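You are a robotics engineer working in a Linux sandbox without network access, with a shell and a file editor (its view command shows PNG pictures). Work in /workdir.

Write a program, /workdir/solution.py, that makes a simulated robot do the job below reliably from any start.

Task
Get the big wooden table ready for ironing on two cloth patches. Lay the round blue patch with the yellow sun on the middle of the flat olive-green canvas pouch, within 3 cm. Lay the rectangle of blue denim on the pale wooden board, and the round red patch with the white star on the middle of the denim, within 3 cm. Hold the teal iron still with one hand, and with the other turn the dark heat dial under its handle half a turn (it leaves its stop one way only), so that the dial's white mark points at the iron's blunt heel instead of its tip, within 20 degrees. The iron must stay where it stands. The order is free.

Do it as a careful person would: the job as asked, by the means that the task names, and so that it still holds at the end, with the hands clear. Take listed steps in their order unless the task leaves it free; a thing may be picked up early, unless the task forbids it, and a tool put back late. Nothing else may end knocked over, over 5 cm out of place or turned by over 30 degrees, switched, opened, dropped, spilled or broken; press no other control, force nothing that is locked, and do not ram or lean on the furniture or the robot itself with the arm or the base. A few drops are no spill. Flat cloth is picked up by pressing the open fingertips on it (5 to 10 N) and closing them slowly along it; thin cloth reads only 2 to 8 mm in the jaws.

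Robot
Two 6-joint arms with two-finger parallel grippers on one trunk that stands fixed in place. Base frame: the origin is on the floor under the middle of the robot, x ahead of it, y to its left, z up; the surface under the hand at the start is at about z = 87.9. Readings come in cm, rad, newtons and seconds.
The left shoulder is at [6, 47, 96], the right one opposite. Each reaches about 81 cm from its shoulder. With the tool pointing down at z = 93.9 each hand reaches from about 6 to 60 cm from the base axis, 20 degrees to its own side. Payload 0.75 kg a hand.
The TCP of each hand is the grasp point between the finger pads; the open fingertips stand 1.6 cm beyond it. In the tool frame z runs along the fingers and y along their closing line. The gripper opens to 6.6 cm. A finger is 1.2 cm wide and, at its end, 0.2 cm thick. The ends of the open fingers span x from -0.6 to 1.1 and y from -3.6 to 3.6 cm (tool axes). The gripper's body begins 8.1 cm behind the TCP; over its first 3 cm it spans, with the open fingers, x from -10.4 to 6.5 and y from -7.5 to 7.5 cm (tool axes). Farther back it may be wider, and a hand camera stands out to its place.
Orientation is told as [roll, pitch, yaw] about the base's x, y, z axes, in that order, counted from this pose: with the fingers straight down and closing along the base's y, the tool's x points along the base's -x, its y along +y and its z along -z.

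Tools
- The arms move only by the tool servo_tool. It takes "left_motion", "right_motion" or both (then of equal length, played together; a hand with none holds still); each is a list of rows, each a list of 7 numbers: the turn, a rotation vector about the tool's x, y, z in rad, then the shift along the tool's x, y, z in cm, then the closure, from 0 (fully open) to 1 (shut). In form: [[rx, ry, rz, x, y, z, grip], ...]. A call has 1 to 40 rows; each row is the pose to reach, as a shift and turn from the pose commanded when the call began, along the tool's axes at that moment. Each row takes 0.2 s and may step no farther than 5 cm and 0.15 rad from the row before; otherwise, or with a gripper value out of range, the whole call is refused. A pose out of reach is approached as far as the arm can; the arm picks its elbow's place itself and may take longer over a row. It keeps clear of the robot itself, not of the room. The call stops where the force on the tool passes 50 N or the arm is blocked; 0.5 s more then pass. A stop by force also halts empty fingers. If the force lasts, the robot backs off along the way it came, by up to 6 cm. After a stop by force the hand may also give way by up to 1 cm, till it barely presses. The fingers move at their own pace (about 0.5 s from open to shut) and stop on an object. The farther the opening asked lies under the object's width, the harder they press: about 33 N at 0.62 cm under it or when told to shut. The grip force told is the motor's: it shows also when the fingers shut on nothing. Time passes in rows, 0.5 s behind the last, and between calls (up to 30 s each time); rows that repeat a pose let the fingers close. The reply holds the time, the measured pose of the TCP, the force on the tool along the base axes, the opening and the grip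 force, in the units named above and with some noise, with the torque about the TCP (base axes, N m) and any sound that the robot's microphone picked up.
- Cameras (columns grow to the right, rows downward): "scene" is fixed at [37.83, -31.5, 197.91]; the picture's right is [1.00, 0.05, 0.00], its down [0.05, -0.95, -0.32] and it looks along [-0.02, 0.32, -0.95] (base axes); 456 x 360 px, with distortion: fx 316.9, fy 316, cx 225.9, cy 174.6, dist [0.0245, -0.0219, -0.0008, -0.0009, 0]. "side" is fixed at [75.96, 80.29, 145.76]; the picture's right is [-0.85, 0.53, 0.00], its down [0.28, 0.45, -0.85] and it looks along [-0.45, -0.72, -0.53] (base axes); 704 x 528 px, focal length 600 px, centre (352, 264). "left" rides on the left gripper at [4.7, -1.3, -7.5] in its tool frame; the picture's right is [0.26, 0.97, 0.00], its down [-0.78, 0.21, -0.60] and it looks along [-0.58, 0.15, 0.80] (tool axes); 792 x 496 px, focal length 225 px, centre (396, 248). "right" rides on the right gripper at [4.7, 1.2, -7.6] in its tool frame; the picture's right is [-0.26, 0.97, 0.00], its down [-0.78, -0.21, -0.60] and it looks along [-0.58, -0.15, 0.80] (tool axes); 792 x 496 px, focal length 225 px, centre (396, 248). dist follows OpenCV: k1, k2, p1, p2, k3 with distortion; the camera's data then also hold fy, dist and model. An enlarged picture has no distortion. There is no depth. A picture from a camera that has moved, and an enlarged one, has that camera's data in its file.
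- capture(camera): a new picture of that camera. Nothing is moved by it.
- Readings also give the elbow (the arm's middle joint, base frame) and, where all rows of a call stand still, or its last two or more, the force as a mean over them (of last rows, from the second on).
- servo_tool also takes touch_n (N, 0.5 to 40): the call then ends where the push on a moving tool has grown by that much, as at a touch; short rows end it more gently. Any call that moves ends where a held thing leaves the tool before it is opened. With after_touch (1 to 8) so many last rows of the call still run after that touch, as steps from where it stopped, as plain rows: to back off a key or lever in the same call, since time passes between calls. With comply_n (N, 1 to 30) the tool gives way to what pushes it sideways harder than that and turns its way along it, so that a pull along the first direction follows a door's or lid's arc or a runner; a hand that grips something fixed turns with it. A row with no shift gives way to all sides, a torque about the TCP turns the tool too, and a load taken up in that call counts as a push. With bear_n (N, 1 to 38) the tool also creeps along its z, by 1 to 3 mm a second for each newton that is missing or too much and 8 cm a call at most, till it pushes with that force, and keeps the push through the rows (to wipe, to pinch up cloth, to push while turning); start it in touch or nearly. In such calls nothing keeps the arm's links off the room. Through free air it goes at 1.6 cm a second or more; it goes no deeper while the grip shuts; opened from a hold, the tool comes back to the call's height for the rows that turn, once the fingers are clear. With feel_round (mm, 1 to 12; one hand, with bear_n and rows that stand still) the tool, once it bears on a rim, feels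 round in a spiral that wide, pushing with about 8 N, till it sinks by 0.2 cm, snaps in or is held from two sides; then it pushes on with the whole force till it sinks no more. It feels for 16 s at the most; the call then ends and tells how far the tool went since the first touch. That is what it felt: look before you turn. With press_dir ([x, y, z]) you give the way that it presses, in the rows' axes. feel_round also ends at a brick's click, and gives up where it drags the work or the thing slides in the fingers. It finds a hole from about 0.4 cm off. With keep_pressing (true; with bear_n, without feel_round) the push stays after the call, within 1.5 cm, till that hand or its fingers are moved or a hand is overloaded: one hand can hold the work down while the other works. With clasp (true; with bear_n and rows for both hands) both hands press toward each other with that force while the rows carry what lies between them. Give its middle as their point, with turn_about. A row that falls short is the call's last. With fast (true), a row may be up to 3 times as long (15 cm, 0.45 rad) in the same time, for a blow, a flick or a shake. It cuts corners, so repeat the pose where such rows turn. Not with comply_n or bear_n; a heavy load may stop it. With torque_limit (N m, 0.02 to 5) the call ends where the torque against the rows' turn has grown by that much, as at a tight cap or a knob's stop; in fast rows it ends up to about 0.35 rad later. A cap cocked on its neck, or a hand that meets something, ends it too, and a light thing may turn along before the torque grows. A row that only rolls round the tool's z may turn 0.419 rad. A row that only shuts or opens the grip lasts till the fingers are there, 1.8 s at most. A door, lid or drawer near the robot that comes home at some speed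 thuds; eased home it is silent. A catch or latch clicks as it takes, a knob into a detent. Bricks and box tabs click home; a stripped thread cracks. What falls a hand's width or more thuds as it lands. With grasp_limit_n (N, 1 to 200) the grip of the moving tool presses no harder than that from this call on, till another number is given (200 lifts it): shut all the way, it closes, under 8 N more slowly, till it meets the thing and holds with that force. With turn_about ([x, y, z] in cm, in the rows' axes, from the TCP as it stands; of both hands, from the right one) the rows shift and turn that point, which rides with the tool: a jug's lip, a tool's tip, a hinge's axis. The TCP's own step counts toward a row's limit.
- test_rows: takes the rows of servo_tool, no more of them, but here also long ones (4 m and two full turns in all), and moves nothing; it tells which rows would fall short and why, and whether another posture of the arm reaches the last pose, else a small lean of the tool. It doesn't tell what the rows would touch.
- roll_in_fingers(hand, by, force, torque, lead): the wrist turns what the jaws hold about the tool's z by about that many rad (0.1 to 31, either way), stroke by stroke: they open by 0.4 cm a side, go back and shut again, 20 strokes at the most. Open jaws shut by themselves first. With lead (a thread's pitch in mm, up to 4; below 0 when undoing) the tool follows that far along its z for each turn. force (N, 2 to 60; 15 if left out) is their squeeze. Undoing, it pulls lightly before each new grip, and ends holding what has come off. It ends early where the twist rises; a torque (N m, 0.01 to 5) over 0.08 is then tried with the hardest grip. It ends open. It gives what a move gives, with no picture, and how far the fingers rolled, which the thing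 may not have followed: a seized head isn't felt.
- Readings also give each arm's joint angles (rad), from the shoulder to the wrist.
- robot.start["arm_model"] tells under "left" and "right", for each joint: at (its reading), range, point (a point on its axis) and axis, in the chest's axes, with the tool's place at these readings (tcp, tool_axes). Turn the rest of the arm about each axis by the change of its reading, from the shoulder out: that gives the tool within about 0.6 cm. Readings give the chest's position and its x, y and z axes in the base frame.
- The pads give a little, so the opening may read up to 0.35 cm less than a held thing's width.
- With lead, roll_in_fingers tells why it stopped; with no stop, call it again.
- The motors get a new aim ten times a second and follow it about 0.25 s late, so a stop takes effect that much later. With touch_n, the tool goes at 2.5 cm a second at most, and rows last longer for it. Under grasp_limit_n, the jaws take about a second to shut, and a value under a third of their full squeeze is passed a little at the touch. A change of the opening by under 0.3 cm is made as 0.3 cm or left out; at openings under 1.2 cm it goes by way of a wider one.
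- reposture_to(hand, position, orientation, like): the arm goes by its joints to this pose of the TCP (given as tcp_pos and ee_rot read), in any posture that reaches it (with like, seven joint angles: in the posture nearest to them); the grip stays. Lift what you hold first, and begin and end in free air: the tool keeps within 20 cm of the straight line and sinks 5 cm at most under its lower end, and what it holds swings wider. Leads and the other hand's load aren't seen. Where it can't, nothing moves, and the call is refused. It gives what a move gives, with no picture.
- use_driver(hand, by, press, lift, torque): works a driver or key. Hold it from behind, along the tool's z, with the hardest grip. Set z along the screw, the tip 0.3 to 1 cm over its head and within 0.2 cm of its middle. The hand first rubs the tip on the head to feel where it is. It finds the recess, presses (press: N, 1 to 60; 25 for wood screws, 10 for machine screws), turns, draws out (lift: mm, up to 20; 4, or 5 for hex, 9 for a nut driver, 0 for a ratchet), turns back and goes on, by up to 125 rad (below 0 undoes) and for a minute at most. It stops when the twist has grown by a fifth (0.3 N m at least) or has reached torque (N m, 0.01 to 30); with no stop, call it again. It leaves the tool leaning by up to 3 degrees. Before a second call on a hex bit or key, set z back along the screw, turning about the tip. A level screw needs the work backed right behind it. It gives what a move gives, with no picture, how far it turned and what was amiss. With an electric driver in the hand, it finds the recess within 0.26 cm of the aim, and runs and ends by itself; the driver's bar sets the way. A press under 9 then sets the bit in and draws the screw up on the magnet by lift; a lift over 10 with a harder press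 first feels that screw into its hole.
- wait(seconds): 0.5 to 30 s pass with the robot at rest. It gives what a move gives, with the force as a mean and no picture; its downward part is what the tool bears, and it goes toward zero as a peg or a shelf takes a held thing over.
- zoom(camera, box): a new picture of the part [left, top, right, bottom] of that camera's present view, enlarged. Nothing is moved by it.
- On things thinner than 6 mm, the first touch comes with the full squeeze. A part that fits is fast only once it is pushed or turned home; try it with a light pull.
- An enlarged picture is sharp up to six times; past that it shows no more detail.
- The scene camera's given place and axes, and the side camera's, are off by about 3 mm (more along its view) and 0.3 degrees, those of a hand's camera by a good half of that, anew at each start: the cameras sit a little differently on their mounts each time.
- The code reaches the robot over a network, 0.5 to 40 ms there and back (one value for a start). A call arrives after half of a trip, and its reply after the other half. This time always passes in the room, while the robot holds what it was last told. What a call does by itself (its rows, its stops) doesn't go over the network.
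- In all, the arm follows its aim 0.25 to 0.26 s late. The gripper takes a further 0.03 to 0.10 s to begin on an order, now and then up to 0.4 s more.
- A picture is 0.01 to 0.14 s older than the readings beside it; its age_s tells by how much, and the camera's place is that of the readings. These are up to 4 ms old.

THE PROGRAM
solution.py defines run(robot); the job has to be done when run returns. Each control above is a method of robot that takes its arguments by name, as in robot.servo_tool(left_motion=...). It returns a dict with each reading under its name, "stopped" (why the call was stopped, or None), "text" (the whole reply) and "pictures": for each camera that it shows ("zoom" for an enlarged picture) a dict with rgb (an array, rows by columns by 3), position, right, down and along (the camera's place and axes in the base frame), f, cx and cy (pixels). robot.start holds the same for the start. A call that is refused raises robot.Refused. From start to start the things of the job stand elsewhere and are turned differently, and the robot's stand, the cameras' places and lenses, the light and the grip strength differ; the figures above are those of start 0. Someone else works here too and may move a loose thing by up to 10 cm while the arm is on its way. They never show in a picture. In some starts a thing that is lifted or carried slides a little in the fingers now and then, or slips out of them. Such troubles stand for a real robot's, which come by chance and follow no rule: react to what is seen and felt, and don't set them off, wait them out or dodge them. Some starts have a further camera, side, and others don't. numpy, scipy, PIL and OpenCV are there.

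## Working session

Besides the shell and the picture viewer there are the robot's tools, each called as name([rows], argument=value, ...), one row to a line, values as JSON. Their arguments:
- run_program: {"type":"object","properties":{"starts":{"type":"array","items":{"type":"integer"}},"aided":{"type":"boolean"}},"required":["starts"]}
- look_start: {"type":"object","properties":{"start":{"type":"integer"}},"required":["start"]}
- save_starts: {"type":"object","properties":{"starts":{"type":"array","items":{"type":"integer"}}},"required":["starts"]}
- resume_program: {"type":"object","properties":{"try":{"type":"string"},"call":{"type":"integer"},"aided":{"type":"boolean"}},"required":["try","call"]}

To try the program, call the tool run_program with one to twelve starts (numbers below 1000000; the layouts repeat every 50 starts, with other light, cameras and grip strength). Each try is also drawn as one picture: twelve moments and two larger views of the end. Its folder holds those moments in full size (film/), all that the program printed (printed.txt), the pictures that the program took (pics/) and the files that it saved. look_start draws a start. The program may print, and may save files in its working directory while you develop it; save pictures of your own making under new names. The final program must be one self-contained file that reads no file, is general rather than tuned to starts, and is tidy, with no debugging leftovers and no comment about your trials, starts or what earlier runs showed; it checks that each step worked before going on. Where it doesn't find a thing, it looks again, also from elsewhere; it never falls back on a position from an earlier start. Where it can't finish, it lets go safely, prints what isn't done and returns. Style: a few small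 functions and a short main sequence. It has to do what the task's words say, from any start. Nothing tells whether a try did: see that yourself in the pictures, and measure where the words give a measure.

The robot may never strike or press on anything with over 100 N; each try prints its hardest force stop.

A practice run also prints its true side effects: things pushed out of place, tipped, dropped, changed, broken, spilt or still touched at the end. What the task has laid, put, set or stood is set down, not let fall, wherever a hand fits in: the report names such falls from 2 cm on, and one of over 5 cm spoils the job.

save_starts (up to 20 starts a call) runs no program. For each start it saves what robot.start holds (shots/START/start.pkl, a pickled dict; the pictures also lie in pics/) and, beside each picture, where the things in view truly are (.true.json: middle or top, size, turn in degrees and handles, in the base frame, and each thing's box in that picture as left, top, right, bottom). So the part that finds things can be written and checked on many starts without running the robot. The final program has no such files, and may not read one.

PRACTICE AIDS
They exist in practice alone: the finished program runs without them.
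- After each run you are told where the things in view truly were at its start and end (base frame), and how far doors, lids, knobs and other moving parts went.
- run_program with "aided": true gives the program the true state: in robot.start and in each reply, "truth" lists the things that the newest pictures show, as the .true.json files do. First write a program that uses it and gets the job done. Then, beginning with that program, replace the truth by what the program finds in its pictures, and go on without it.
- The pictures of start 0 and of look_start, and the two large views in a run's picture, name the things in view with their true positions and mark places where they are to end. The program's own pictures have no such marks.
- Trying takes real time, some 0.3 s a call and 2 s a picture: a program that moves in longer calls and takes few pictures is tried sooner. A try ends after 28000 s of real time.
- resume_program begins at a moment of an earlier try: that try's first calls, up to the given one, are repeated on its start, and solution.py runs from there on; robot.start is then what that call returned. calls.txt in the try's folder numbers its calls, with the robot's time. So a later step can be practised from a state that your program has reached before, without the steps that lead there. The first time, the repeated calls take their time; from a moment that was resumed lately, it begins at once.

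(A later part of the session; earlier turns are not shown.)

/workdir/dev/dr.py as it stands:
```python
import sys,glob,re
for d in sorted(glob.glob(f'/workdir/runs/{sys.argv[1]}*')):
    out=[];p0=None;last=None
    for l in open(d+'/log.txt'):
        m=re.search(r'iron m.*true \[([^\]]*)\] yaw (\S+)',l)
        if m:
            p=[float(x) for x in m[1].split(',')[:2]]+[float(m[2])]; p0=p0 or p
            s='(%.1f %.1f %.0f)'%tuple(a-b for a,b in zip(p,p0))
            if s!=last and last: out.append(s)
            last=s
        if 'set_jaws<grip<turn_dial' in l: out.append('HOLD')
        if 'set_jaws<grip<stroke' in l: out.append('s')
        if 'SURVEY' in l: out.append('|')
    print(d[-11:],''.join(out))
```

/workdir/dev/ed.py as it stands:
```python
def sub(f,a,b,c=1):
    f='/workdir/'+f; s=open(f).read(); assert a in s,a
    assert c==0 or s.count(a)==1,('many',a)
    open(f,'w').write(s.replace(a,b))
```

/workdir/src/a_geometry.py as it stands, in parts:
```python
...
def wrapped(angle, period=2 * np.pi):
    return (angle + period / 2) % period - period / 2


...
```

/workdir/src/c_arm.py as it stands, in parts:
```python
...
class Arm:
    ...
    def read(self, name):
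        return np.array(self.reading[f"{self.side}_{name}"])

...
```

```bash
cd /workdir; cat src/e_slide.py src/f_lay.py
```

```text
# ---------------------------------------------------------------- sliding a flat thing

HEADINGS = np.radians(np.arange(-180, 180, 15))
LEANS = (0, 0.15, -0.15, 0.3, -0.3, -0.45)
INSET = 1.5  # how far inside the table's edge a thing's middle stays while its end overhangs
EDGE_SPAN = 44  # how far to either side the edge is used; beyond that the table may end


def from_the_top(spot, headings=HEADINGS):
    """Upright and leaning poses with the fingertips at a spot."""
    return [frame(pointing(heading, np.pi / 2 - lean), spot, TIPS) for heading in headings for lean in LEANS]


def upright_ease(work, arm, pose, *shifts):
    """A score for how freely and how upright a hand comes down to a pose, and to these shifts from it."""
    poses = [shifted(pose, by + height * UP) for by in (0, *shifts) for height in (0, 7)]
    return work.ease(arm, *poses) - 12 * abs(pose[2, 0]) - 0.3 * abs(arm.inverse(pose)[5])


def behind_rim(thing, goal):
    """Two places for the fingertips from which they push a flat thing straight toward a goal."""
    back = heading_of(thing.at - goal)
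    rim = [thing.extents(heading)[0] * toward(heading) for heading in (back - 0.5, back + 0.5)]
    return thing.at + 1.5 * toward(back) + rim


def set_fingertips(work, arm, thing, goal, by_rim):
    """Bring the fingertips down behind a flat thing's rim, or else on its middle."""
    def score(pose):
        camera_beyond_edge = max(work["table"].beyond_rim(placed(pose, CAMERA) + goal - thing.at), -2.5)
        finger_room = min(work.clearance(arm.balls(arm.inverse(shifted(pose, UP)), opening)[:12]).min(), 0.6)
        return upright_ease(work, arm, pose, goal - thing.at) - camera_beyond_edge + 8 * finger_room

    if by_rim:
        left, right = behind_rim(thing, goal)
        headings = heading_of(left - right) + np.radians([-90, 90])
        opening, poses = min(norm(left - right), OPEN), from_the_top((left + right) / 2, headings)
    else:
        opening, poses = 1.5, from_the_top(thing.top + 0.5 * toward(work["table"].yaw))
    arm.set_jaws(opening)
    work.approach(arm, thing, best(poses, score, f"slide the {thing.name}"), (7 * UP, 2.5 * UP, 0.5 * UP))


def slide(work, arm, thing, goal, by_rim):
    """Draw a flat thing toward a goal, bit by bit, for as long as it follows the fingertips; tell whether it has."""
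    def rest():
        return placed(work["table"].pose, goal_on_table) - thing.at

    force = 1 if thing.at[2] > NOMINAL_HEIGHT + 1 else 5 if by_rim else 4  # more would drag along what it lies on
    forward, goal_on_table = toward(heading_of(goal - thing.at)), placed(inv(work["table"].pose), goal)
    set_fingertips(work, arm, thing, goal, by_rim)
    arm.touch_down(force)
    work.look(arm, thing, at_edge=True)
    first_place, first_pose, lag = thing.at, arm.pose, 0
    for longest in (2.5, 2.5, *[6] * 10):
        before, step = arm.pose, rest() * min(0.9, longest / norm(rest()))
        arm.glide(shifted(before, step), stride=0.8, **arm.bearing(force))
        gone = (arm.pose - before)[:3, 3] * (1, 1, 0)
        thing.at, lag = thing.at + gone, lag + step - gone
        work.look(arm, thing, at_edge=True)
        follows = norm((thing.at - first_place)[:2] - (arm.pose - first_pose)[:2, 3]) < (3 if by_rim else 1.1)
        if rest() @ forward < 0.3 or not follows:
            break
    if by_rim or not follows:  # the soft joints would spring forward as the fingers come free
        arm.glide(shifted(arm.pose, -lag - 0.4 * forward), stride=0.8, **arm.bearing(force))
    arm.lift_off(6)
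    work.look(arm, thing, at_edge=True)
    return follows


def next_stop(work, arm, thing, by_rim):
    """Where a thing goes first on its way, round the others, to a place on the table's edge where it can be taken."""
    def room(points, enough):
        return min(enough, *(other.beyond_rim(points).min() for other in others))

    def score(option):
        ease, *stops = option
        track = np.vstack([np.linspace(start, end, 9)[1:] for start, end in zip((thing.at, *stops), stops)])
        length = norm(np.diff((thing.at, *stops), axis=0), axis=1).sum()
        free, behind = room(track[:, None] + rim, 0.5), room(behind_rim(thing, stops[0]), 1.6)
        return ease + 5 * free + 5 * by_rim * behind - 0.15 * length - len(stops) if free > least_room else -np.inf

    table = work["table"]
    others = [other for other in work.things.values() if other not in (thing, table)]
    rim, least_room = thing.rim - thing.at, room(thing.rim, 0) - 0.5
    nearest, side = thing.at + (INSET + table.beyond_rim(thing.at)) * toward(table.yaw), toward(table.yaw + np.pi / 2)
    goals, options = nearest + np.outer(range(-30, 32, 2), side), []
    for goal in goals[abs(goals[:, 1]) < EDGE_SPAN]:
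        ease, _ = best_scoop(work, arm, Thing(thing.name, goal, thing.yaw))
        options += [(ease, goal)] + [(ease, thing.at + aside * side, goal) for aside in range(-22, 24, 4)]
    return best(options, score, f"slide the {thing.name} to the edge")[1]


def slide_over_edge(work, arm, thing):
    """Slide a thing by its top, or by its rim where the fingers slip on that; tell the heading that gets under it."""
    by_rim = False
    for _ in range(6):
        ease, heading = best_scoop(work, arm, thing)
        if ease > -np.inf and work["table"].beyond_rim(thing.at) > -INSET - 0.45:
            return heading
        place = thing.at
        if not slide(work, arm, thing, next_stop(work, arm, thing, by_rim), by_rim) and norm(thing.at - place) < 2:
            by_rim = not by_rim
    raise Setback(f"the {thing.name} does not slide to the table's edge")


def nudge(work, thing, by):
    """Hold the fingertips just clear of the base behind a thing's rim, and open them to push it along.

    They go higher where earlier nudges have dragged the base, and lower where these have missed the thing.
    """
    def behind(askew, side, lean):
        heading = heading_of(by) + askew
        contact = max(raised, key=lambda point: np.cos(heading_of(thing.at - point) - heading))
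        overhang = base.beyond_rim(contact)
        push = min(norm(by[:2]), 2.4, 4.4 - dragged, overhang + 1.4 if overhang > -0.7 else np.inf)
        spot = np.r_[contact[:2], level + clear + 0.6 * abs(lean)] + (push - OPEN / 2 - 0.2) * toward(heading)
        return frame(pointing(heading + side * np.pi / 2, np.pi / 2 - lean), spot, TIPS), push

    def score(option):
        return upright_ease(work, arm, behind(*option)[0]) - 15 * option[0] ** 2

    arm, base = work.arm_for(thing), min(work["pouch"], work["board"], key=lambda base: base.beyond_rim(thing.at))
    work.nudges[base.name].append((thing.at, base.at))
    moves = np.diff(work.nudges[base.name], axis=0)
    misses, dragged = (norm(moves[:, 0], axis=1) < 0.5).sum(), norm(moves[:, 1].sum(0))
    if dragged > 3.6:
        raise Setback(f"the {base.name} goes along with the {thing.name}")
    level, clear = max(thing.at[2], base.top[2]), 0.1 + 0.07 * dragged - 0.12 * misses
    raised = thing.rim[thing.rim[:, 2] > min(level, thing.rim[:, 2].max()) - 0.3]
    options = list(itertools.product(np.linspace(-0.75, 0.75, 7), (1, -1), LEANS))
    pose, push = behind(*best(options, score, f"nudge the {thing.name}"))
    arm.set_jaws(OPEN - 2 * push - 1.4)
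    work.approach(arm, thing, pose, (7 * UP, 2 * UP, 0.7 * UP))
    arm.sink_to(pose[2, 3])
    arm.set_jaws(OPEN, rows=10)
    arm.lift_off(6)


# ---------------------------------------------------------------- lifting and laying a flat thing

FACE_GRIP = (THINNEST, 0.8)
SCOOP_DIP, TWIST = 0.6, 1.35


def lower_tip(arm):
    return TIPS - (0, arm.sign * OPEN / 2, 0)


def scoop(arm, heading, tip, dip=SCOOP_DIP, twist=0.0):
    """The pose with one open finger above the other and the lower one's tip at `tip`."""
    return frame(pointing(heading, dip, arm.sign * (np.pi / 2 - twist)), tip, lower_tip(arm))


def bite(arm, thing, pose):
    """How far the lower finger reaches under a thing."""
    heading = heading_of(pose[:3, 2])
    return thing.extents(heading)[0] - (thing.at - placed(pose, lower_tip(arm))) @ toward(heading)


def scoop_way(arm, thing, table, heading):
    """The poses that lead the lower finger down beside the table's edge and in under a thing's overhang."""
    rim, _ = thing.extents(heading)
    back = max(rim - 2.1, (0.7 - table.beyond_rim(thing.at)) / np.cos(heading - table.yaw))
    stations = ((rim + 5, 3.5), (rim + 3, -3.2), (back, -3.2))
    return [scoop(arm, heading, thing.at - off * toward(heading) + height * UP) for off, height in stations]


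def best_scoop(work, arm, thing):
    """The score and the heading of the best way to get under a thing at the table's edge."""
    def score(heading):
        *way_in, under = scoop_way(arm, thing, work["table"], heading)
        if bite(arm, thing, under) < 0.9:
            return -np.inf
        rim, corner = thing.extents(heading)
        return work.ease(arm, *way_in, under, shifted(under, 10 * UP)) + 3 * bite(arm, thing, under) + rim - corner

    return max((score(heading), heading) for heading in work["table"].yaw + np.linspace(-0.8, 0.8, 17))


def hanging_height(length):
    """How high the open jaws' lower tip is when, shut, they hold so long a flat thing with its far end down."""
    return length * np.sin(SCOOP_DIP) - OPEN / 2 * np.cos(SCOOP_DIP) + 0.3


def settle_at_edge(arm, pose, **options):
    """Go to a pose beside the table, or a little short of it if the finger meets the table; tell which."""
    arm.glide(pose, stride=1.0, **options)
    if norm(arm.read("contact_force")) > 21:
        back = -0.6 * toward(heading_of(pose[:3, 2]))
        arm.glide(shifted(arm.pose, back))
        pose = shifted(pose, back)
    if way(arm.pose, pose) > 0.2:
        arm.settle(pose)
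    return pose


def take_by_faces(work, arm, thing, heading):
    """Raise the overhanging end on the lower finger and shut the jaws on its faces; tell how the thing is held."""
    place = thing.at
    arm.set_jaws(OPEN)
    work.travel(arm, scoop_way(arm, thing, work["table"], heading)[0])
    for station in (1, 2):
        work.look(arm, thing, at_edge=True)
        if norm(thing.at - place) > 1.5:
            raise Moved(f"the {thing.name} has been moved at the table's edge")
        under = settle_at_edge(arm, scoop_way(arm, thing, work["table"], heading)[station], touch_n=35)
    rim, corner = thing.extents(heading)
    ahead = rim - bite(arm, thing, under) / np.cos(SCOOP_DIP)
    settle_at_edge(arm, shifted(under, (3.2 + hanging_height(ahead + corner)) * UP))
    arm.set_jaws(1.3, rows=8)
    face = ring(corner + 0.4, 0, y=TIPS[2] + ahead)[:, [0, 2, 1]]
    arm.grip(thing.name, 200, *FACE_GRIP, np.r_[face, face - face[:, 2:] * (0, 0.2 * arm.sign, 0)])
    del work[thing.name]
    arm.glide(shifted(arm.pose, 5 * UP))
    return ahead, rim, hanging_height(ahead + corner)


def put_by_faces(work, arm, name, ahead, rim, height):
    """Rest the far end on the base, let the near end down on the lower finger, and twist that out from under it."""
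    def stations(heading, dip):
        tips = ((ahead + 0.6, height + 3), (ahead + 0.6, max(height, 1)), (rim - 1.1, 1), (rim, 1.1, dip, TWIST))
        return [scoop(arm, heading, base.top - back * toward(heading) + up * UP, *steep) for back, up, *steep in tips]

    def score(poses):
        carry = [between(arm.pose, poses[0], share) for share in eased(8)]
        twist = [between(*poses[-2:], share, lower_tip(arm)) for share in eased(3)]
        ease = work.ease(arm, *carry, *poses[1:-1], *twist, shifted(poses[-1], 5 * UP))
        return ease - 0.03 * way(arm.pose, poses[0]) - 20 * poses[-1][2, 2]

    base = work[BASES[name][-1]]
    options = [stations(heading, dip) for heading in HEADINGS for dip in (0.9, 1.05, 1.2)]
    above, resting, low, steep = (inv(base.pose) @ pose for pose in best(options, score, f"lay the {name}"))
    arm.glide(base.pose @ above)
    work.look(arm, base)
    arm.settle(base.pose @ resting)
    arm.check_grip(name, *FACE_GRIP)
    arm.set_jaws(OPEN, rows=12)
    arm.settle(base.pose @ low)
    arm.glide(base.pose @ steep, stride=0.6, point=lower_tip(arm))
    arm.glide(shifted(arm.pose, -5 * arm.pose[:3, 2]), stride=0.6)


def put_aside(work, arm):
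    """Lay what a hand carries right under it, but well inside the table's edge."""
    table, tip = work.things["table"], lower_tip(arm)
    arm.glide(shifted(arm.pose, max(table.beyond_rim(placed(arm.pose, tip)) + 5, 0) * toward(table.yaw)))
    arm.glide(shifted(arm.pose, (0.8 - work.clearance(arm.balls(arm.joints)).min()) * UP), stride=0.8)
    arm.set_jaws(OPEN, rows=12)
    steep = scoop(arm, heading_of(arm.pose[:3, 2]), placed(arm.pose, tip), 1.2, TWIST)
    if work.ease(arm, *(between(arm.pose, steep, share, tip) for share in eased(4))) > 0:
        arm.glide(steep, stride=0.6, point=tip)


def carry_over(work, name):
    """Slide a thing part way over the table's edge, take it there and lay it on its base, wherever that is by then."""
    thing = work[name]
    arm = work.arm_for(thing, work[BASES[name][-1]])
    hold = take_by_faces(work, arm, thing, slide_over_edge(work, arm, thing))
    lifted = arm.pose
    for _ in range(3):
        try:
            return put_by_faces(work, arm, name, *hold)
        except Moved:
            arm.glide(lifted)
            work.search_scene()
    raise Setback(f"the {BASES[name][-1]} is not to be found")
```

```bash
cd /workdir; cat src/g_dial.py src/h_main.py
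```

```text
# ---------------------------------------------------------------- the dial

DIAL_JAWS = 5.3
DIAL_GRIP, HANDLE_GRIP = (3.3, 4.5), (1.8, 4.6)
FINGER_CORNER = np.array([-0.6, 0, TIPS[2]])


def at_dial(iron, heading, dip, height=0.0, depth=-0.25):
    """The pose that reaches under the handle to the dial's foot; the heading counts from the iron's heel."""
    spot = (DIAL_X, 0, DIAL_FOOT + height) + depth * toward(heading)
    return iron.pose @ frame(pointing(heading, dip, np.pi), spot, FINGER_CORNER)


def way_to_dial(pose):
    back = -toward(heading_of(pose[:3, 2]))
    return [10 * back + 9 * UP, 7 * back + 3 * UP, 3.5 * back + 1.2 * UP, 0.5 * UP]


def way_to_handle(pose):
    return [-10 * pose[:3, 2] + 4 * UP, -7 * pose[:3, 2] + UP, -4.5 * pose[:3, 2], 0 * UP]


def sweeps(work, arm):
    """The dips and ranges of headings in which a hand can swing round the dial, with score and room taken."""
    for dip, side in itertools.product((0.34, 0.4, 0.47, 0.56), (90, -90)):
        headings = np.radians(side + np.arange(-25, 26, 2.5))
        poses = [at_dial(work["iron"], heading, dip) for heading in headings]
        eases = [work.ease(arm, *(shifted(pose, by) for by in way_to_dial(pose)), opening=5) for pose in poses]
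        for first, last in itertools.combinations(range(len(poses)), 2):
            steps, ease = last - first, min(eases[first:last + 1])
            if 5 <= steps <= 13 and ease > 0:  # after a shorter stroke the dial would drop back into its detent
                balls = [arm.balls(arm.inverse(poses[k]), DIAL_JAWS) for k in (first, (first + last) // 2, last)]
                yield ease + steps / 2 + min(steps, 8), (dip, headings[first], headings[last]), np.vstack(balls)


def holds(work, arm):
    """The poses in which a hand can grip the handle, with score and room taken."""
    knots = placed(work["iron"].pose, HANDLE[:, [2, 0, 1]] * (1, 0, 1))
    spots = ((0, 0.75), (1, 0.3), (2, 0.55), (2, 0.9), (3, 0.5), (4, 0.1))
    for (k, share), heading, dip, side in itertools.product(spots, HEADINGS, np.arange(0.1, 1.6, 0.15), (1, -1)):
        along = knots[k + 1] - knots[k]
        z = pointing(heading, dip)[:, 2]
        y = side * np.cross(z, along) / norm(along)
        if norm(y) > 0.6:
            pose = frame(np.c_[np.cross(y, z) / norm(y), y / norm(y), z], knots[k] + share * along, (0, 0, 0.4))
            if (ease := work.ease(arm, *(shifted(pose, by) for by in way_to_handle(pose)))) > 0:
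                yield ease + pose[2, 0] + 2 * norm(y), pose, arm.balls(arm.inverse(pose), HANDLE_GRIP[1])


def plan_dial(work):
    """Which arm holds the iron, and where, and how the other one swings round the dial."""
    plans = []
    for turner, holder in (work.arms, work.arms[::-1]):
        for (swing, sweep, swept), (grasp, hold, balls) in itertools.product(sweeps(work, turner), holds(work, holder)):
            apart = gaps(balls, swept).min()
            if apart > 1:
                plans.append((1.5 * swing + grasp + 2 * min(apart, 3), holder, hold, turner, sweep))
    return best(plans, lambda plan: plan[0], "hold the iron and turn its dial")[1:]


def read_dial(work, arm):
    """Find the iron in the hand's camera and note the dial's turn, if its mark shows."""
    iron = work["iron"]
    box = work.look(arm, iron).box_round(dial_of(iron) + ring(3.5, 0))
    turn = mark_turn(work.hand_view(arm, box), iron, work.dial_turn)
    if turn is not None:
        work.dial_turn, work.mark_seen = turn, True


def swing(arm, iron, turn, shift=0.0):
    """Take the hand round the dial's axis, and along a shift."""
    def turned(share):
        return frame(about_z(share * turn), dial_of(iron) + share * shift, dial_of(iron)) @ arm.pose

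    arm.follow([turned(share) for share in eased(int(abs(arm.inverse(turned(1)) - arm.joints).max() / 0.06) + 3)])


def stroke(work, arm, start, turn, dip, creep):
    """Pinch the dial at one heading, turn it clockwise while working against the iron's creep, and let it go."""
    arm.settle(at_dial(work["iron"], start, dip, 0.25, 0.25))
    arm.touch_down(2)
    arm.grip("dial", 20, *DIAL_GRIP)
    work.dial_turn, work.mark_seen = work.dial_turn + turn, False
    swing(arm, work["iron"], -turn, -creep * min(2, 0.9 / (norm(creep) + 1e-9)))
    arm.set_jaws(DIAL_JAWS)
    arm.settle(at_dial(work["iron"], start - turn, dip, 0.5))


def turn_dial(work):
    iron = work["iron"]
    holder, hold, turner, (dip, low, high) = plan_dial(work)
    work.approach(holder, iron, hold, way_to_handle(hold))
    holder.grip("iron's handle", 20, *HANDLE_GRIP)
    heading = middle = (low + high) / 2
    way_in = way_to_dial(at_dial(iron, middle, dip))
    turner.set_jaws(DIAL_JAWS)
    work.approach(turner, iron, at_dial(iron, middle, dip), way_in)
    place, hold = dial_of(iron), holder.pose
    for _ in range(24):
        read_dial(work, turner)
        rest = np.pi - work.dial_turn
        if abs(rest) < np.radians(7):
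            break
        turn = np.clip(rest, low - high, high - low)
        swing(turner, iron, middle + turn / 2 - heading)
        read_dial(work, turner)
        stroke(work, turner, middle + turn / 2, turn, dip, dial_of(iron) - place)
        heading = middle - turn / 2
        holder.reading = turner.reading
        if way(holder.pose, hold) > 0.3:
            holder.glide(hold)
    swing(turner, iron, middle - heading)
    turner.glide(shifted(turner.pose, way_in[1]), stride=0.8)
    read_dial(work, turner)
    work.withdraw(holder)


# ---------------------------------------------------------------- the job

STEPS = ["dial", "blue patch", "denim", "red patch"]
MOST_TRIES = 7


def off_centre(work, name):
    """How far a thing lies from the middle of what it belongs on."""
    base = BASES[name][-1]
    return np.inf if {name, base} & set(work.missing) else norm((work[name].at - work[base].at)[:2])


def is_done(work, step):
    if step == "dial":
        return work.mark_seen and abs(work.dial_turn - np.pi) < np.radians(12)
    if step == "denim":  # it only has to lie well on the board
        return off_centre(work, step) < 4.8 and work["board"].beyond_rim(work[step].at) < -4
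    return off_centre(work, step) < 2.4


def lay(work, name):
    """Bring a thing to the middle of its base, in the way that suits it and where it lies."""
    thing, *bases = (work[part] for part in (name, *BASES[name]))
    if bases[0].beyond_rim(bases[-1].at) > -2:
        raise Setback(f"the {bases[-1].name} is not on the {bases[0].name}")
    if thing.tilt[2, 2] < np.cos(0.11):
        nudge(work, thing, 3 * toward(heading_of(thing.tilt[:, 2])))  # off what it leans on
    elif bases[-1].beyond_rim(thing.at) < 2 and thing.at[2] > NOMINAL_HEIGHT + 1:
        nudge(work, thing, bases[-1].at - thing.at)
    else:
        carry_over(work, name)


def let_go(work):
    """Free both hands, the empty or else the lower one first."""
    for arm in sorted(work.arms, key=lambda arm: (arm.holds, arm.pose[2, 3])):
        if arm.holds and arm.loads:
            put_aside(work, arm)
        work.withdraw(arm)


def run(robot):
    work = Workplace(robot)
    tries = dict.fromkeys(STEPS, 0)
    for _ in range(MOST_TRIES * (len(STEPS) + 1)):
        try:
            let_go(work)
            work.survey()
            steps = [step for step in STEPS if tries[step] < MOST_TRIES and not is_done(work, step)]
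            if not steps:
                break
            tries[steps[0]] += 1
            if steps[0] == "dial":
                turn_dial(work)
            else:
                lay(work, steps[0])
        except (Setback, robot.Refused) as setback:
            print(f"Setback: {setback}.")
    undone = [step for step in STEPS if not is_done(work, step)]
    print(f"Not done: {', '.join(undone)}." if undone else "The table is ready for ironing.")
```

```bash
cd /workdir; awk 'length > 120 {print FILENAME": "FNR": "length}' src/*.py; cat src/*.py > /tmp/all.py; python3 - <<'E'
import ast,re,collections
s=open('/tmp/all.py').read()
t=ast.parse(s)
names=[]
for n in ast.walk(t):
    if isinstance(n,(ast.FunctionDef,ast.ClassDef)): names.append(n.name)
    if isinstance(n,ast.Name) and isinstance(n.ctx,ast.Store): names.append(n.id)
    if isinstance(n,ast.Attribute) and isinstance(n.ctx,ast.Store): names.append(n.attr)
    if isinstance(n,ast.arg): names.append(n.arg)
    if isinstance(n,ast.alias): names.append(n.asname or n.name)
for n in sorted(set(names)):
    c=len(re.findall(r'\b'+n+r'\b',s))
    if c<2: print('once',n)
# locals never read
for f in ast.walk(t):
    if isinstance(f,ast.FunctionDef):
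        st={n.id for n in ast.walk(f) if isinstance(n,ast.Name) and isinstance(n.ctx,ast.Store)}|{a.arg for a in ast.walk(f.args) if isinstance(a,ast.arg)}
        ld={n.id for n in ast.walk(f) if isinstance(n,ast.Name) and isinstance(n.ctx,ast.Load)}
        u=st-ld-{'_','self'}
        if u: print(f.name,u)
print(sorted(((f.end_lineno-f.lineno+1),f.name) for f in ast.walk(t) if isinstance(f,ast.FunctionDef))[-8:])
E
grep -n wrapped dev/*.py | cut -c1-80 | head; head -30 dev/aid.py; python3 -m pyflakes /tmp/all.py 2>&1 | head
```

```text
once __delitem__
once __getitem__
once run
once wrapped
[(23, 'look'), (23, 'put_by_faces'), (24, 'candidates'), (25, 'slide'), (26, 'edges'), (27, 'turn_dial'), (31, 'nudge'), (35, 'fit')]
dev/sol045.py:46:def wrapped(angle, period=2 * np.pi):
dev/t33.py:6:        C=candidates(v,k,88); r=[i for i,c in enumerate(C) if norm(
dev/t35.py:14:            if t.name!=n or norm(t.at-at)>.8 or abs(wrapped(t.yaw-
np.set_printoptions(precision=2,suppress=True,linewidth=200)
TRUE={'blue patch':'iron-on patch','red patch':'sew-on patch','denim':'stiffened denim cuff','board':'sanded sign board','pouch':'stiff canvas pouch','iron':'iron'}
def true_things(truth):
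    T={t['name']:t for t in truth}
    return {k:Thing(k,[*T[v]['centre'][:2],T[v]['foot_top_z'][0]],np.radians(T[v]['yaw']+(90 if k=='denim' else 0))) for k,v in TRUE.items() if v in T}
def draw(view,things,z=1):
    im=cv2.resize(np.clip(np.exp(view.channels[...,:3])-25,0,255).astype(np.uint8)[...,::-1],None,fx=z,fy=z)
    h=cv2.resize(view.hidden,im.shape[1::-1])>.5; im[h]=im[h]*.6+(0,40,0)
    for t in things:
        for u in view.project(t.outline(view)[0]):
            if abs(u).max()<5000: cv2.circle(im,tuple(int(round((v+.5)*z-.5)) for v in u),1,(255,0,255),-1)
        P,N,O,W=edges(view,copy.copy(t),max(4,view.focal[0]/view.depth(t.at)*.55*(view.focal[0]>400)))
        for u in (view.project(P)+N*O[:,None])[W>0]: cv2.circle(im,tuple(int(round((v+.5)*z-.5)) for v in u),1,(255,255,0),-1)
    return im
def load(f):
    import json
    p=json.load(open(f[:-4]+'.json')); p['rgb']=cv2.imread(f)[...,::-1]; return p
python3.13: No module named pyflakes
```

```bash
cd /workdir; python3 - <<'E'
import sys; sys.path.insert(0,'dev')
from ed import sub
sub('src/a_geometry.py','''def wrapped(angle, period=2 * np.pi):
    return (angle + period / 2) % period - period / 2


''','')
open('dev/aid.py','a').write('''def wrapped(angle, period=2 * np.pi):
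    return (angle + period / 2) % period - period / 2
''')
E
dev/mk; grep -n "truth\|open(\|print(" solution.py; ls runs | grep ^074
```

```text
1277 solution.py
1275:            print(f"Setback: {setback}.")
1277:    print(f"Not done: {', '.join(undone)}." if undone else "The table is ready for ironing.")
074_start300
074_start302
074_start304
074_start306
074_start308
074_start310
074_start312
074_start315
074_start318
074_start320
074_start326
074_start328
```

run_program(starts=[401,403,405,407,409,411,413,414,416,417,419,421])

```text
start 401: the program ran to its end; ended at 682 s after 344 calls; force stops 0; side effects: none; picture: runs/075_start401/film.png
truly, at the start (base frame, cm): iron-on patch middle [38.5, 37.0, 88.7], turned 4.0 degrees; stiff canvas pouch middle [55.0, 40.5, 89.5], turned 42.0 degrees; stiffened denim cuff middle [32.6, -41.9, 88.7], turned 114.0 degrees; sanded sign board middle [50.7, -30.8, 89.5], turned 81.0 degrees; sew-on patch middle [34.9, -8.7, 88.7], turned -23.0 degrees; iron middle [48.3, 6.0, 96.1], turned -15.0 degrees; iron heat dial middle [49.7, 5.7, 96.4], turned to 0.0 degrees (shut 0.0, open 270.0)
truly, at the end (base frame, cm): iron-on patch middle [55.5, 40.9, 90.7], turned 3.0 degrees; stiff canvas pouch middle [55.0, 40.5, 89.5], turned 42.0 degrees; stiffened denim cuff middle [51.0, -31.2, 90.7], turned 117.0 degrees; sanded sign board middle [50.7, -30.8, 89.5], turned 81.0 degrees; sew-on patch middle [51.3, -31.5, 91.0], turned -78.0 degrees; iron middle [48.5, 5.7, 96.1], turned -16.0 degrees; iron heat dial middle [50.0, 5.3, 96.4], turned to 179.7 degrees (shut 0.0, open 270.0)
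truly, parts that move: iron heat dial turns from 0 (shut) to 270 (open) degrees: 0 at the start, 0 to 182.4 on the way, 179.7 at the end; foil press ram slides from 0 (shut) to 61 (open) mm: -0 at the start, -0 to -0 on the way, -0 at the end; bobbin winder start button slides from 0 (shut) to 4 (open) mm: -0 at the start, -0 to -0 on the way, -0 at the end; bobbin winder power switch turns from 0 (shut) to 90 (open) degrees: 0 at the start, 0 to 0 on the way, 0 at the end; yarn winder crank turns from 0 (shut) to 360 (open) degrees: 0 at the start, 0 to 0 on the way, 0 at the end; yarn winder spindle turns from 0 (shut) to 360 (open) degrees: 0 at the start, 0 to 0 on the way, 0 at the end
Setback: the right arm was stopped: stopped in row 1 (left hand): the held thing left the tool; the commanded pose is now the measured one.
The table is ready for ironing.

start 403: the program ran to its end; ended at 656 s after 355 calls; force stops 0; side effects: none; picture: runs/075_start403/film.png
truly, at the start (base frame, cm): iron-on patch middle [46.1, 27.6, 87.2], turned -58.0 degrees; stiff canvas pouch middle [59.3, 35.0, 88.1], turned -91.0 degrees; stiffened denim cuff middle [42.2, -32.6, 87.2], turned -89.0 degrees; sanded sign board middle [56.9, -31.6, 88.1], turned -96.0 degrees; sew-on patch middle [44.7, -18.6, 87.2], turned -105.0 degrees; iron middle [53.6, 2.8, 94.6], turned -145.0 degrees; iron heat dial middle [52.4, 2.0, 95.0], turned to 0.0 degrees (shut 0.0, open 270.0)
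truly, at the end (base frame, cm): iron-on patch middle [59.7, 35.2, 89.2], turned -19.0 degrees; stiff canvas pouch middle [59.3, 35.0, 88.1], turned -91.0 degrees; stiffened denim cuff middle [56.9, -32.4, 89.2], turned -64.0 degrees; sanded sign board middle [56.9, -31.6, 88.1], turned -96.0 degrees; sew-on patch middle [56.9, -32.6, 89.5], turned -122.0 degrees; iron middle [54.2, 2.0, 94.6], turned -151.0 degrees; iron heat dial middle [52.9, 1.3, 95.0], turned to 179.8 degrees (shut 0.0, open 270.0)
truly, parts that move: iron heat dial turns from 0 (shut) to 270 (open) degrees: 0 at the start, 0 to 181.6 on the way, 179.8 at the end
The table is ready for ironing.

start 405: the program ran to its end; ended at 582 s after 318 calls; force stops 0; side effects: none; picture: runs/075_start405/film.png
truly, at the start (base frame, cm): iron-on patch middle [32.9, 46.1, 87.4], turned -10.0 degrees; stiff canvas pouch middle [45.9, 36.0, 88.3], turned -1.0 degrees; stiffened denim cuff middle [42.8, -33.6, 87.4], turned -70.0 degrees; sanded sign board middle [57.4, -18.3, 88.3], turned -83.0 degrees; sew-on patch middle [39.6, -10.8, 87.4], turned -148.0 degrees; iron middle [43.5, 15.3, 94.8], turned 13.0 degrees; iron heat dial middle [45.0, 15.6, 95.2], turned to 0.0 degrees (shut 0.0, open 270.0)
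truly, at the end (base frame, cm): iron-on patch middle [46.3, 36.0, 89.4], turned -22.0 degrees; stiff canvas pouch middle [45.9, 36.0, 88.3], turned -1.0 degrees; stiffened denim cuff middle [56.8, -18.5, 89.4], turned -52.0 degrees; sanded sign board middle [57.4, -18.3, 88.3], turned -83.0 degrees; sew-on patch middle [56.9, -18.7, 89.7], turned 175.0 degrees; iron middle [43.6, 15.3, 94.8], turned 13.0 degrees; iron heat dial middle [45.1, 15.7, 95.2], turned to 180.2 degrees (shut 0.0, open 270.0)
truly, parts that move: iron heat dial turns from 0 (shut) to 270 (open) degrees: 0 at the start, 0 to 180.4 on the way, 180.2 at the end
Setback: the denim is not where it was.
The table is ready for ironing.

start 407: the program ran to its end; ended at 529 s after 283 calls; force stops 0; side effects: none; picture: runs/075_start407/film.png
truly, at the start (base frame, cm): iron-on patch middle [38.2, 34.4, 88.4], turned 110.0 degrees; stiff canvas pouch middle [55.4, 36.1, 89.3], turned -94.0 degrees; stiffened denim cuff middle [34.4, -29.4, 88.4], turned -85.0 degrees; sanded sign board middle [51.0, -21.8, 89.3], turned -94.0 degrees; sew-on patch middle [38.0, -10.3, 88.4], turned -78.0 degrees; iron middle [44.7, 13.5, 95.9], turned -15.0 degrees; iron heat dial middle [46.1, 13.1, 96.2], turned to 0.0 degrees (shut 0.0, open 270.0); thread cone middle [64.8, -51.9, 94.0], turned -145.0 degrees; yarn core middle [63.4, -44.7, 90.8], turned -94.0 degrees; yarn core middle [63.8, -38.8, 90.8], turned -94.0 degrees; yarn core middle [64.3, -32.8, 90.8], turned -94.0 degrees
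truly, at the end (base frame, cm): iron-on patch middle [55.4, 36.2, 90.4], turned 119.0 degrees; stiff canvas pouch middle [55.4, 36.1, 89.3], turned -94.0 degrees; stiffened denim cuff middle [50.9, -22.5, 90.4], turned -50.0 degrees; sanded sign board middle [51.0, -21.8, 89.3], turned -94.0 degrees; sew-on patch middle [51.1, -23.1, 90.7], turned -110.0 degrees; iron middle [44.8, 13.6, 95.9], turned -15.0 degrees; iron heat dial middle [46.2, 13.2, 96.2], turned to 179.8 degrees (shut 0.0, open 270.0)
truly, parts that move: iron heat dial turns from 0 (shut) to 270 (open) degrees: 0 at the start, 0 to 179.8 on the way, 179.8 at the end; yarn winder crank turns from 0 (shut) to 360 (open) degrees: 0 at the start, 0 to 0 on the way, 0 at the end; yarn winder spindle turns from 0 (shut) to 360 (open) degrees: 0 at the start, 0 to 0 on the way, 0 at the end
The table is ready for ironing.

start 409: the program ran to its end; ended at 563 s after 320 calls; force stops 0; side effects: none; picture: runs/075_start409/film.png
truly, at the start (base frame, cm): iron-on patch middle [36.8, 36.1, 87.8], turned -38.0 degrees; stiff canvas pouch middle [53.4, 33.3, 88.7], turned 91.0 degrees; stiffened denim cuff middle [39.8, -38.4, 87.8], turned 134.0 degrees; sanded sign board middle [55.5, -25.3, 88.7], turned -90.0 degrees; sew-on patch middle [32.3, -6.2, 87.8], turned -176.0 degrees; iron middle [46.8, 6.9, 95.2], turned 75.0 degrees; iron heat dial middle [47.2, 8.3, 95.6], turned to 0.0 degrees (shut 0.0, open 270.0)
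truly, at the end (base frame, cm): iron-on patch middle [53.7, 33.2, 89.8], turned -31.0 degrees; stiff canvas pouch middle [53.4, 33.3, 88.7], turned 91.0 degrees; stiffened denim cuff middle [56.4, -25.6, 89.8], turned 129.0 degrees; sanded sign board middle [55.8, -25.3, 88.7], turned -90.0 degrees; sew-on patch middle [57.2, -26.4, 90.1], turned 151.0 degrees; iron middle [46.3, 6.6, 95.2], turned 79.0 degrees; iron heat dial middle [46.6, 8.1, 95.6], turned to 179.7 degrees (shut 0.0, open 270.0)
truly, parts that move: iron heat dial turns from 0 (shut) to 270 (open) degrees: 0 at the start, 0 to 181.6 on the way, 179.7 at the end; yarn winder crank turns from 0 (shut) to 360 (open) degrees: 0 at the start, 0 to 0 on the way, 0 at the end; yarn winder spindle turns from 0 (shut) to 360 (open) degrees: 0 at the start, 0 to 0 on the way, 0 at the end; bobbin winder power switch turns from 0 (shut) to 90 (open) degrees: 0 at the start, 0 to 0 on the way, 0 at the end
The table is ready for ironing.

start 411: the program ran to its end; ended at 640 s after 343 calls; force stops 0; side effects: none; picture: runs/075_start411/film.png
truly, at the start (base frame, cm): iron-on patch middle [39.3, 49.8, 89.1], turned -78.0 degrees; stiff canvas pouch middle [52.7, 39.7, 90.0], turned -176.0 degrees; stiffened denim cuff middle [37.0, -20.9, 89.1], turned -132.0 degrees; sanded sign board middle [52.9, -15.3, 90.0], turned -91.0 degrees; sew-on patch middle [36.1, -6.6, 89.1], turned 52.0 degrees; iron middle [45.8, 6.7, 96.5], turned -9.0 degrees; iron heat dial middle [47.3, 6.5, 96.9], turned to 0.0 degrees (shut 0.0, open 270.0); thread cone middle [68.3, -44.6, 94.7], turned -142.0 degrees
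truly, at the end (base frame, cm): iron-on patch middle [53.4, 39.7, 91.1], turned -90.0 degrees; stiff canvas pouch middle [52.7, 39.7, 90.0], turned -176.0 degrees; stiffened denim cuff middle [52.9, -15.6, 91.1], turned -124.0 degrees; sanded sign board middle [52.9, -15.3, 90.0], turned -91.0 degrees; sew-on patch middle [53.1, -16.1, 91.4], turned 35.0 degrees; iron middle [45.7, 6.1, 96.5], turned -10.0 degrees; iron heat dial middle [47.2, 5.8, 96.9], turned to 180.0 degrees (shut 0.0, open 270.0)
truly, parts that move: iron heat dial turns from 0 (shut) to 270 (open) degrees: 0 at the start, 0 to 180 on the way, 180 at the end; yarn winder crank turns from 0 (shut) to 360 (open) degrees: 0 at the start, 0 to 0 on the way, 0 at the end; yarn winder spindle turns from 0 (shut) to 360 (open) degrees: 0 at the start, 0 to 0 on the way, 0 at the end
The table is ready for ironing.

start 413: the program ran to its end; ended at 554 s after 313 calls; force stops 0; side effects: none; picture: runs/075_start413/film.png
truly, at the start (base frame, cm): iron-on patch middle [37.5, 35.1, 87.6], turned 41.0 degrees; stiff canvas pouch middle [54.9, 42.7, 88.5], turned -74.0 degrees; stiffened denim cuff middle [36.8, -44.8, 87.6], turned 80.0 degrees; sanded sign board middle [49.1, -26.7, 88.5], turned 65.0 degrees; sew-on patch middle [33.1, -22.6, 87.6], turned -37.0 degrees; iron middle [54.9, 5.2, 95.1], turned -103.0 degrees; iron heat dial middle [54.6, 3.8, 95.4], turned to 0.0 degrees (shut 0.0, open 270.0)
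truly, at the end (base frame, cm): iron-on patch middle [55.7, 43.0, 89.6], turned 45.0 degrees; stiff canvas pouch middle [54.9, 42.7, 88.5], turned -74.0 degrees; stiffened denim cuff middle [49.7, -26.8, 89.6], turned 89.0 degrees; sanded sign board middle [49.1, -26.7, 88.5], turned 65.0 degrees; sew-on patch middle [50.6, -26.6, 89.9], turned -56.0 degrees; iron middle [54.7, 5.3, 95.1], turned -102.0 degrees; iron heat dial middle [54.4, 3.9, 95.4], turned to 180.0 degrees (shut 0.0, open 270.0)
truly, parts that move: iron heat dial turns from 0 (shut) to 270 (open) degrees: 0 at the start, 0 to 180 on the way, 180 at the end; yarn winder crank turns from 0 (shut) to 360 (open) degrees: 0 at the start, 0 to 0 on the way, 0 at the end; arbor press ram slides from 0 (shut) to 61 (open) mm: -0 at the start, -0 to -0 on the way, -0 at the end; yarn winder spindle turns from 0 (shut) to 360 (open) degrees: 0 at the start, 0 to 0 on the way, 0 at the end
The table is ready for ironing.

start 414: the program ran to its end; ended at 549 s after 288 calls; force stops 0; side effects: none; picture: runs/075_start414/film.png
truly, at the start (base frame, cm): iron-on patch middle [35.1, 35.3, 87.7], turned 109.0 degrees; stiff canvas pouch middle [39.4, 49.6, 88.6], turned -113.0 degrees; stiffened denim cuff middle [27.0, -27.1, 87.7], turned -179.0 degrees; sanded sign board middle [44.9, -17.9, 88.6], turned -95.0 degrees; sew-on patch middle [29.2, -11.4, 87.7], turned -72.0 degrees; iron middle [38.0, 11.5, 95.2], turned -62.0 degrees; iron heat dial middle [38.7, 10.2, 95.5], turned to 0.0 degrees (shut 0.0, open 270.0); thread cone middle [58.3, -48.2, 93.3], turned -145.0 degrees; yarn core middle [56.9, -41.1, 90.1], turned -95.0 degrees; yarn core middle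 [57.4, -35.1, 90.1], turned -95.0 degrees; yarn core middle [58.0, -29.1, 90.1], turned -95.0 degrees; thread cone middle [63.0, 16.6, 93.3], turned 109.0 degrees; thread cone middle [62.2, 7.6, 93.3], turned 22.0 degrees; wound bobbin middle [62.9, 26.0, 88.5], turned -95.0 degrees
truly, at the end (base frame, cm): iron-on patch middle [39.8, 50.1, 89.7], turned 168.0 degrees; stiff canvas pouch middle [39.4, 49.6, 88.6], turned -113.0 degrees; stiffened denim cuff middle [44.9, -18.3, 89.7], turned -127.0 degrees; sanded sign board middle [44.9, -17.9, 88.6], turned -95.0 degrees; sew-on patch middle [45.3, -18.4, 90.0], turned -90.0 degrees; iron middle [38.0, 11.4, 95.2], turned -63.0 degrees; iron heat dial middle [38.6, 10.1, 95.5], turned to 180.1 degrees (shut 0.0, open 270.0)
truly, parts that move: iron heat dial turns from 0 (shut) to 270 (open) degrees: 0 at the start, 0 to 180.3 on the way, 180.1 at the end; yarn winder crank turns from 0 (shut) to 360 (open) degrees: 0 at the start, 0 to 0 on the way, 0 at the end; arbor press ram slides from 0 (shut) to 61 (open) mm: -0 at the start, -0 to -0 on the way, -0 at the end
The table is ready for ironing.

start 416: the program ran to its end; ended at 536 s after 302 calls; force stops 0; side effects: none; picture: runs/075_start416/film.png
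truly, at the start (base frame, cm): iron-on patch middle [36.3, 37.1, 89.1], turned -103.0 degrees; stiff canvas pouch middle [58.9, 36.6, 89.9], turned 90.0 degrees; stiffened denim cuff middle [38.6, -25.9, 89.1], turned -133.0 degrees; sanded sign board middle [58.5, -24.3, 89.9], turned -90.0 degrees; sew-on patch middle [44.5, -15.4, 89.1], turned -90.0 degrees; iron middle [44.3, -1.1, 96.5], turned -165.0 degrees; iron heat dial middle [42.8, -1.6, 96.8], turned to 0.0 degrees (shut 0.0, open 270.0)
truly, at the end (base frame, cm): iron-on patch middle [59.2, 37.0, 91.1], turned -105.0 degrees; stiff canvas pouch middle [58.9, 36.6, 89.9], turned 90.0 degrees; stiffened denim cuff middle [58.3, -24.7, 91.1], turned -129.0 degrees; sanded sign board middle [58.5, -24.3, 89.9], turned -90.0 degrees; sew-on patch middle [58.0, -24.9, 91.4], turned -99.0 degrees; iron middle [44.2, -1.3, 96.5], turned -164.0 degrees; iron heat dial middle [42.7, -1.7, 96.8], turned to 179.9 degrees (shut 0.0, open 270.0)
truly, parts that move: iron heat dial turns from 0 (shut) to 270 (open) degrees: 0 at the start, 0 to 179.9 on the way, 179.9 at the end; yarn winder crank turns from 0 (shut) to 360 (open) degrees: 0 at the start, 0 to 0 on the way, 0 at the end
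The table is ready for ironing.

start 417: the program ran to its end; ended at 559 s after 305 calls; force stops 0; side effects: none; picture: runs/075_start417/film.png
truly, at the start (base frame, cm): iron-on patch middle [43.9, 45.2, 89.1], turned -89.0 degrees; stiff canvas pouch middle [54.4, 33.5, 90.0], turned -95.0 degrees; stiffened denim cuff middle [33.4, -25.4, 89.1], turned -115.0 degrees; sanded sign board middle [49.2, -24.3, 90.0], turned -95.0 degrees; sew-on patch middle [33.3, -12.8, 89.1], turned 46.0 degrees; iron middle [49.7, 5.5, 96.5], turned -107.0 degrees; iron heat dial middle [49.3, 4.0, 96.9], turned to 0.0 degrees (shut 0.0, open 270.0); yarn core middle [61.2, -47.5, 91.5], turned -95.0 degrees; thread cone middle [62.6, -54.6, 94.7], turned -146.0 degrees; yarn core middle [61.8, -41.5, 91.5], turned -95.0 degrees; yarn core middle [62.3, -35.5, 91.5], turned -95.0 degrees
truly, at the end (base frame, cm): iron-on patch middle [54.0, 33.4, 91.1], turned -91.0 degrees; stiff canvas pouch middle [54.4, 33.5, 90.0], turned -95.0 degrees; stiffened denim cuff middle [49.5, -24.3, 91.1], turned -90.0 degrees; sanded sign board middle [49.2, -24.3, 90.0], turned -95.0 degrees; sew-on patch middle [49.9, -24.5, 91.4], turned 30.0 degrees; iron middle [49.1, 5.5, 96.5], turned -104.0 degrees; iron heat dial middle [48.8, 4.1, 96.9], turned to 179.9 degrees (shut 0.0, open 270.0)
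truly, parts that move: iron heat dial turns from 0 (shut) to 270 (open) degrees: 0 at the start, 0 to 182.6 on the way, 179.9 at the end; yarn winder crank turns from 0 (shut) to 360 (open) degrees: 0 at the start, 0 to 0 on the way, 0 at the end
The table is ready for ironing.

start 419: the program ran to its end; ended at 635 s after 350 calls; force stops 0; side effects: none; picture: runs/075_start419/film.png
truly, at the start (base frame, cm): iron-on patch middle [38.9, 47.8, 87.7], turned -143.0 degrees; stiff canvas pouch middle [47.4, 35.2, 88.6], turned -174.0 degrees; stiffened denim cuff middle [36.7, -26.7, 87.7], turned -16.0 degrees; sanded sign board middle [51.1, -21.7, 88.6], turned -91.0 degrees; sew-on patch middle [34.1, -12.3, 87.7], turned 93.0 degrees; iron middle [43.8, 6.5, 95.1], turned -40.0 degrees; iron heat dial middle [44.9, 5.6, 95.5], turned to 0.0 degrees (shut 0.0, open 270.0); yarn core middle [64.9, -43.9, 90.1], turned -91.0 degrees; thread cone middle [66.8, -50.9, 93.3], turned -141.0 degrees; yarn core middle [65.0, -37.9, 90.1], turned -91.0 degrees
truly, at the end (base frame, cm): iron-on patch middle [48.2, 35.6, 89.7], turned -149.0 degrees; stiff canvas pouch middle [47.4, 35.2, 88.6], turned -174.0 degrees; stiffened denim cuff middle [51.7, -21.8, 89.7], turned 2.0 degrees; sanded sign board middle [51.1, -21.7, 88.6], turned -91.0 degrees; sew-on patch middle [52.0, -22.0, 90.0], turned 61.0 degrees; iron middle [43.8, 6.7, 95.1], turned -42.0 degrees; iron heat dial middle [44.9, 5.7, 95.5], turned to 180.1 degrees (shut 0.0, open 270.0)
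truly, parts that move: iron heat dial turns from 0 (shut) to 270 (open) degrees: 0 at the start, 0 to 180.2 on the way, 180.1 at the end; bobbin winder power switch turns from 0 (shut) to 90 (open) degrees: 0 at the start, 0 to 0 on the way, 0 at the end; yarn winder crank turns from 0 (shut) to 360 (open) degrees: 0 at the start, 0 to 0 on the way, 0 at the end; yarn winder spindle turns from 0 (shut) to 360 (open) degrees: 0 at the start, 0 to 0 on the way, 0 at the end
The table is ready for ironing.

start 421: the program ran to its end; ended at 545 s after 286 calls; force stops 0; side effects: none; picture: runs/075_start421/film.png
truly, at the start (base frame, cm): iron-on patch middle [33.2, 32.2, 88.5], turned -98.0 degrees; stiff canvas pouch middle [46.3, 38.9, 89.4], turned 103.0 degrees; stiffened denim cuff middle [39.3, -36.7, 88.5], turned 17.0 degrees; sanded sign board middle [53.9, -22.8, 89.4], turned -85.0 degrees; sew-on patch middle [36.3, -20.1, 88.5], turned -23.0 degrees; iron middle [44.4, 12.7, 95.9], turned -157.0 degrees; iron heat dial middle [43.0, 12.1, 96.3], turned to 0.0 degrees (shut 0.0, open 270.0)
truly, at the end (base frame, cm): iron-on patch middle [46.6, 39.6, 90.5], turned -102.0 degrees; stiff canvas pouch middle [46.3, 38.9, 89.4], turned 103.0 degrees; stiffened denim cuff middle [53.8, -23.3, 90.5], turned 55.0 degrees; sanded sign board middle [53.9, -22.8, 89.4], turned -85.0 degrees; sew-on patch middle [54.0, -23.7, 90.8], turned -47.0 degrees; iron middle [44.5, 12.6, 95.9], turned -157.0 degrees; iron heat dial middle [43.1, 12.1, 96.3], turned to 179.9 degrees (shut 0.0, open 270.0); badge blank with artwork middle [55.7, 70.3, 89.1], turned -85.0 degrees
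truly, parts that move: iron heat dial turns from 0 (shut) to 270 (open) degrees: 0 at the start, 0 to 179.9 on the way, 179.9 at the end; yarn winder crank turns from 0 (shut) to 360 (open) degrees: 0 at the start, 0 to 0 on the way, 0 at the end
The table is ready for ironing.
```

```bash
cd /workdir; cat src/*.py | cmp - solution.py && echo same; ls runs/075_start401; grep -n -i "left the tool\|stopped" runs/075_start401/calls.txt | cut -c1-300; head -3 runs/075_start401/calls.txt | cut -c1-300; cat dev/lk; python3 dev/dr.py 075 2>&1 | tail -14
```

```text
same
calls.txt
film
film.png
pics
printed.txt
solution.py
1 0.0 s capture
2 0.9 s servo_tool
3 1.7 s servo_tool
#!/bin/bash
# lk RUN from to: raw log, shortened
awk -v a=$2 -v b=$3 '/^[0-9]/{n=$1} n>=a && n<=b' /workdir/runs/$1/log.txt | grep -v "^  fit" | sed -E 's/ \|(iro|pou|boa|red|blu|den).*//; s/  +/ /g; s/ patch//; s/, /,/g; s/<[a-z_]+ ([0-9])/ \1/' | cut -c1-175
Traceback (most recent call last):
  File "/workdir/dev/dr.py", line 4, in <module>
    for l in open(d+'/log.txt'):
             ~~~~^^^^^^^^^^^^^^
FileNotFoundError: [Errno 2] No such file or directory: '/workdir/runs/075_start401/log.txt'
```

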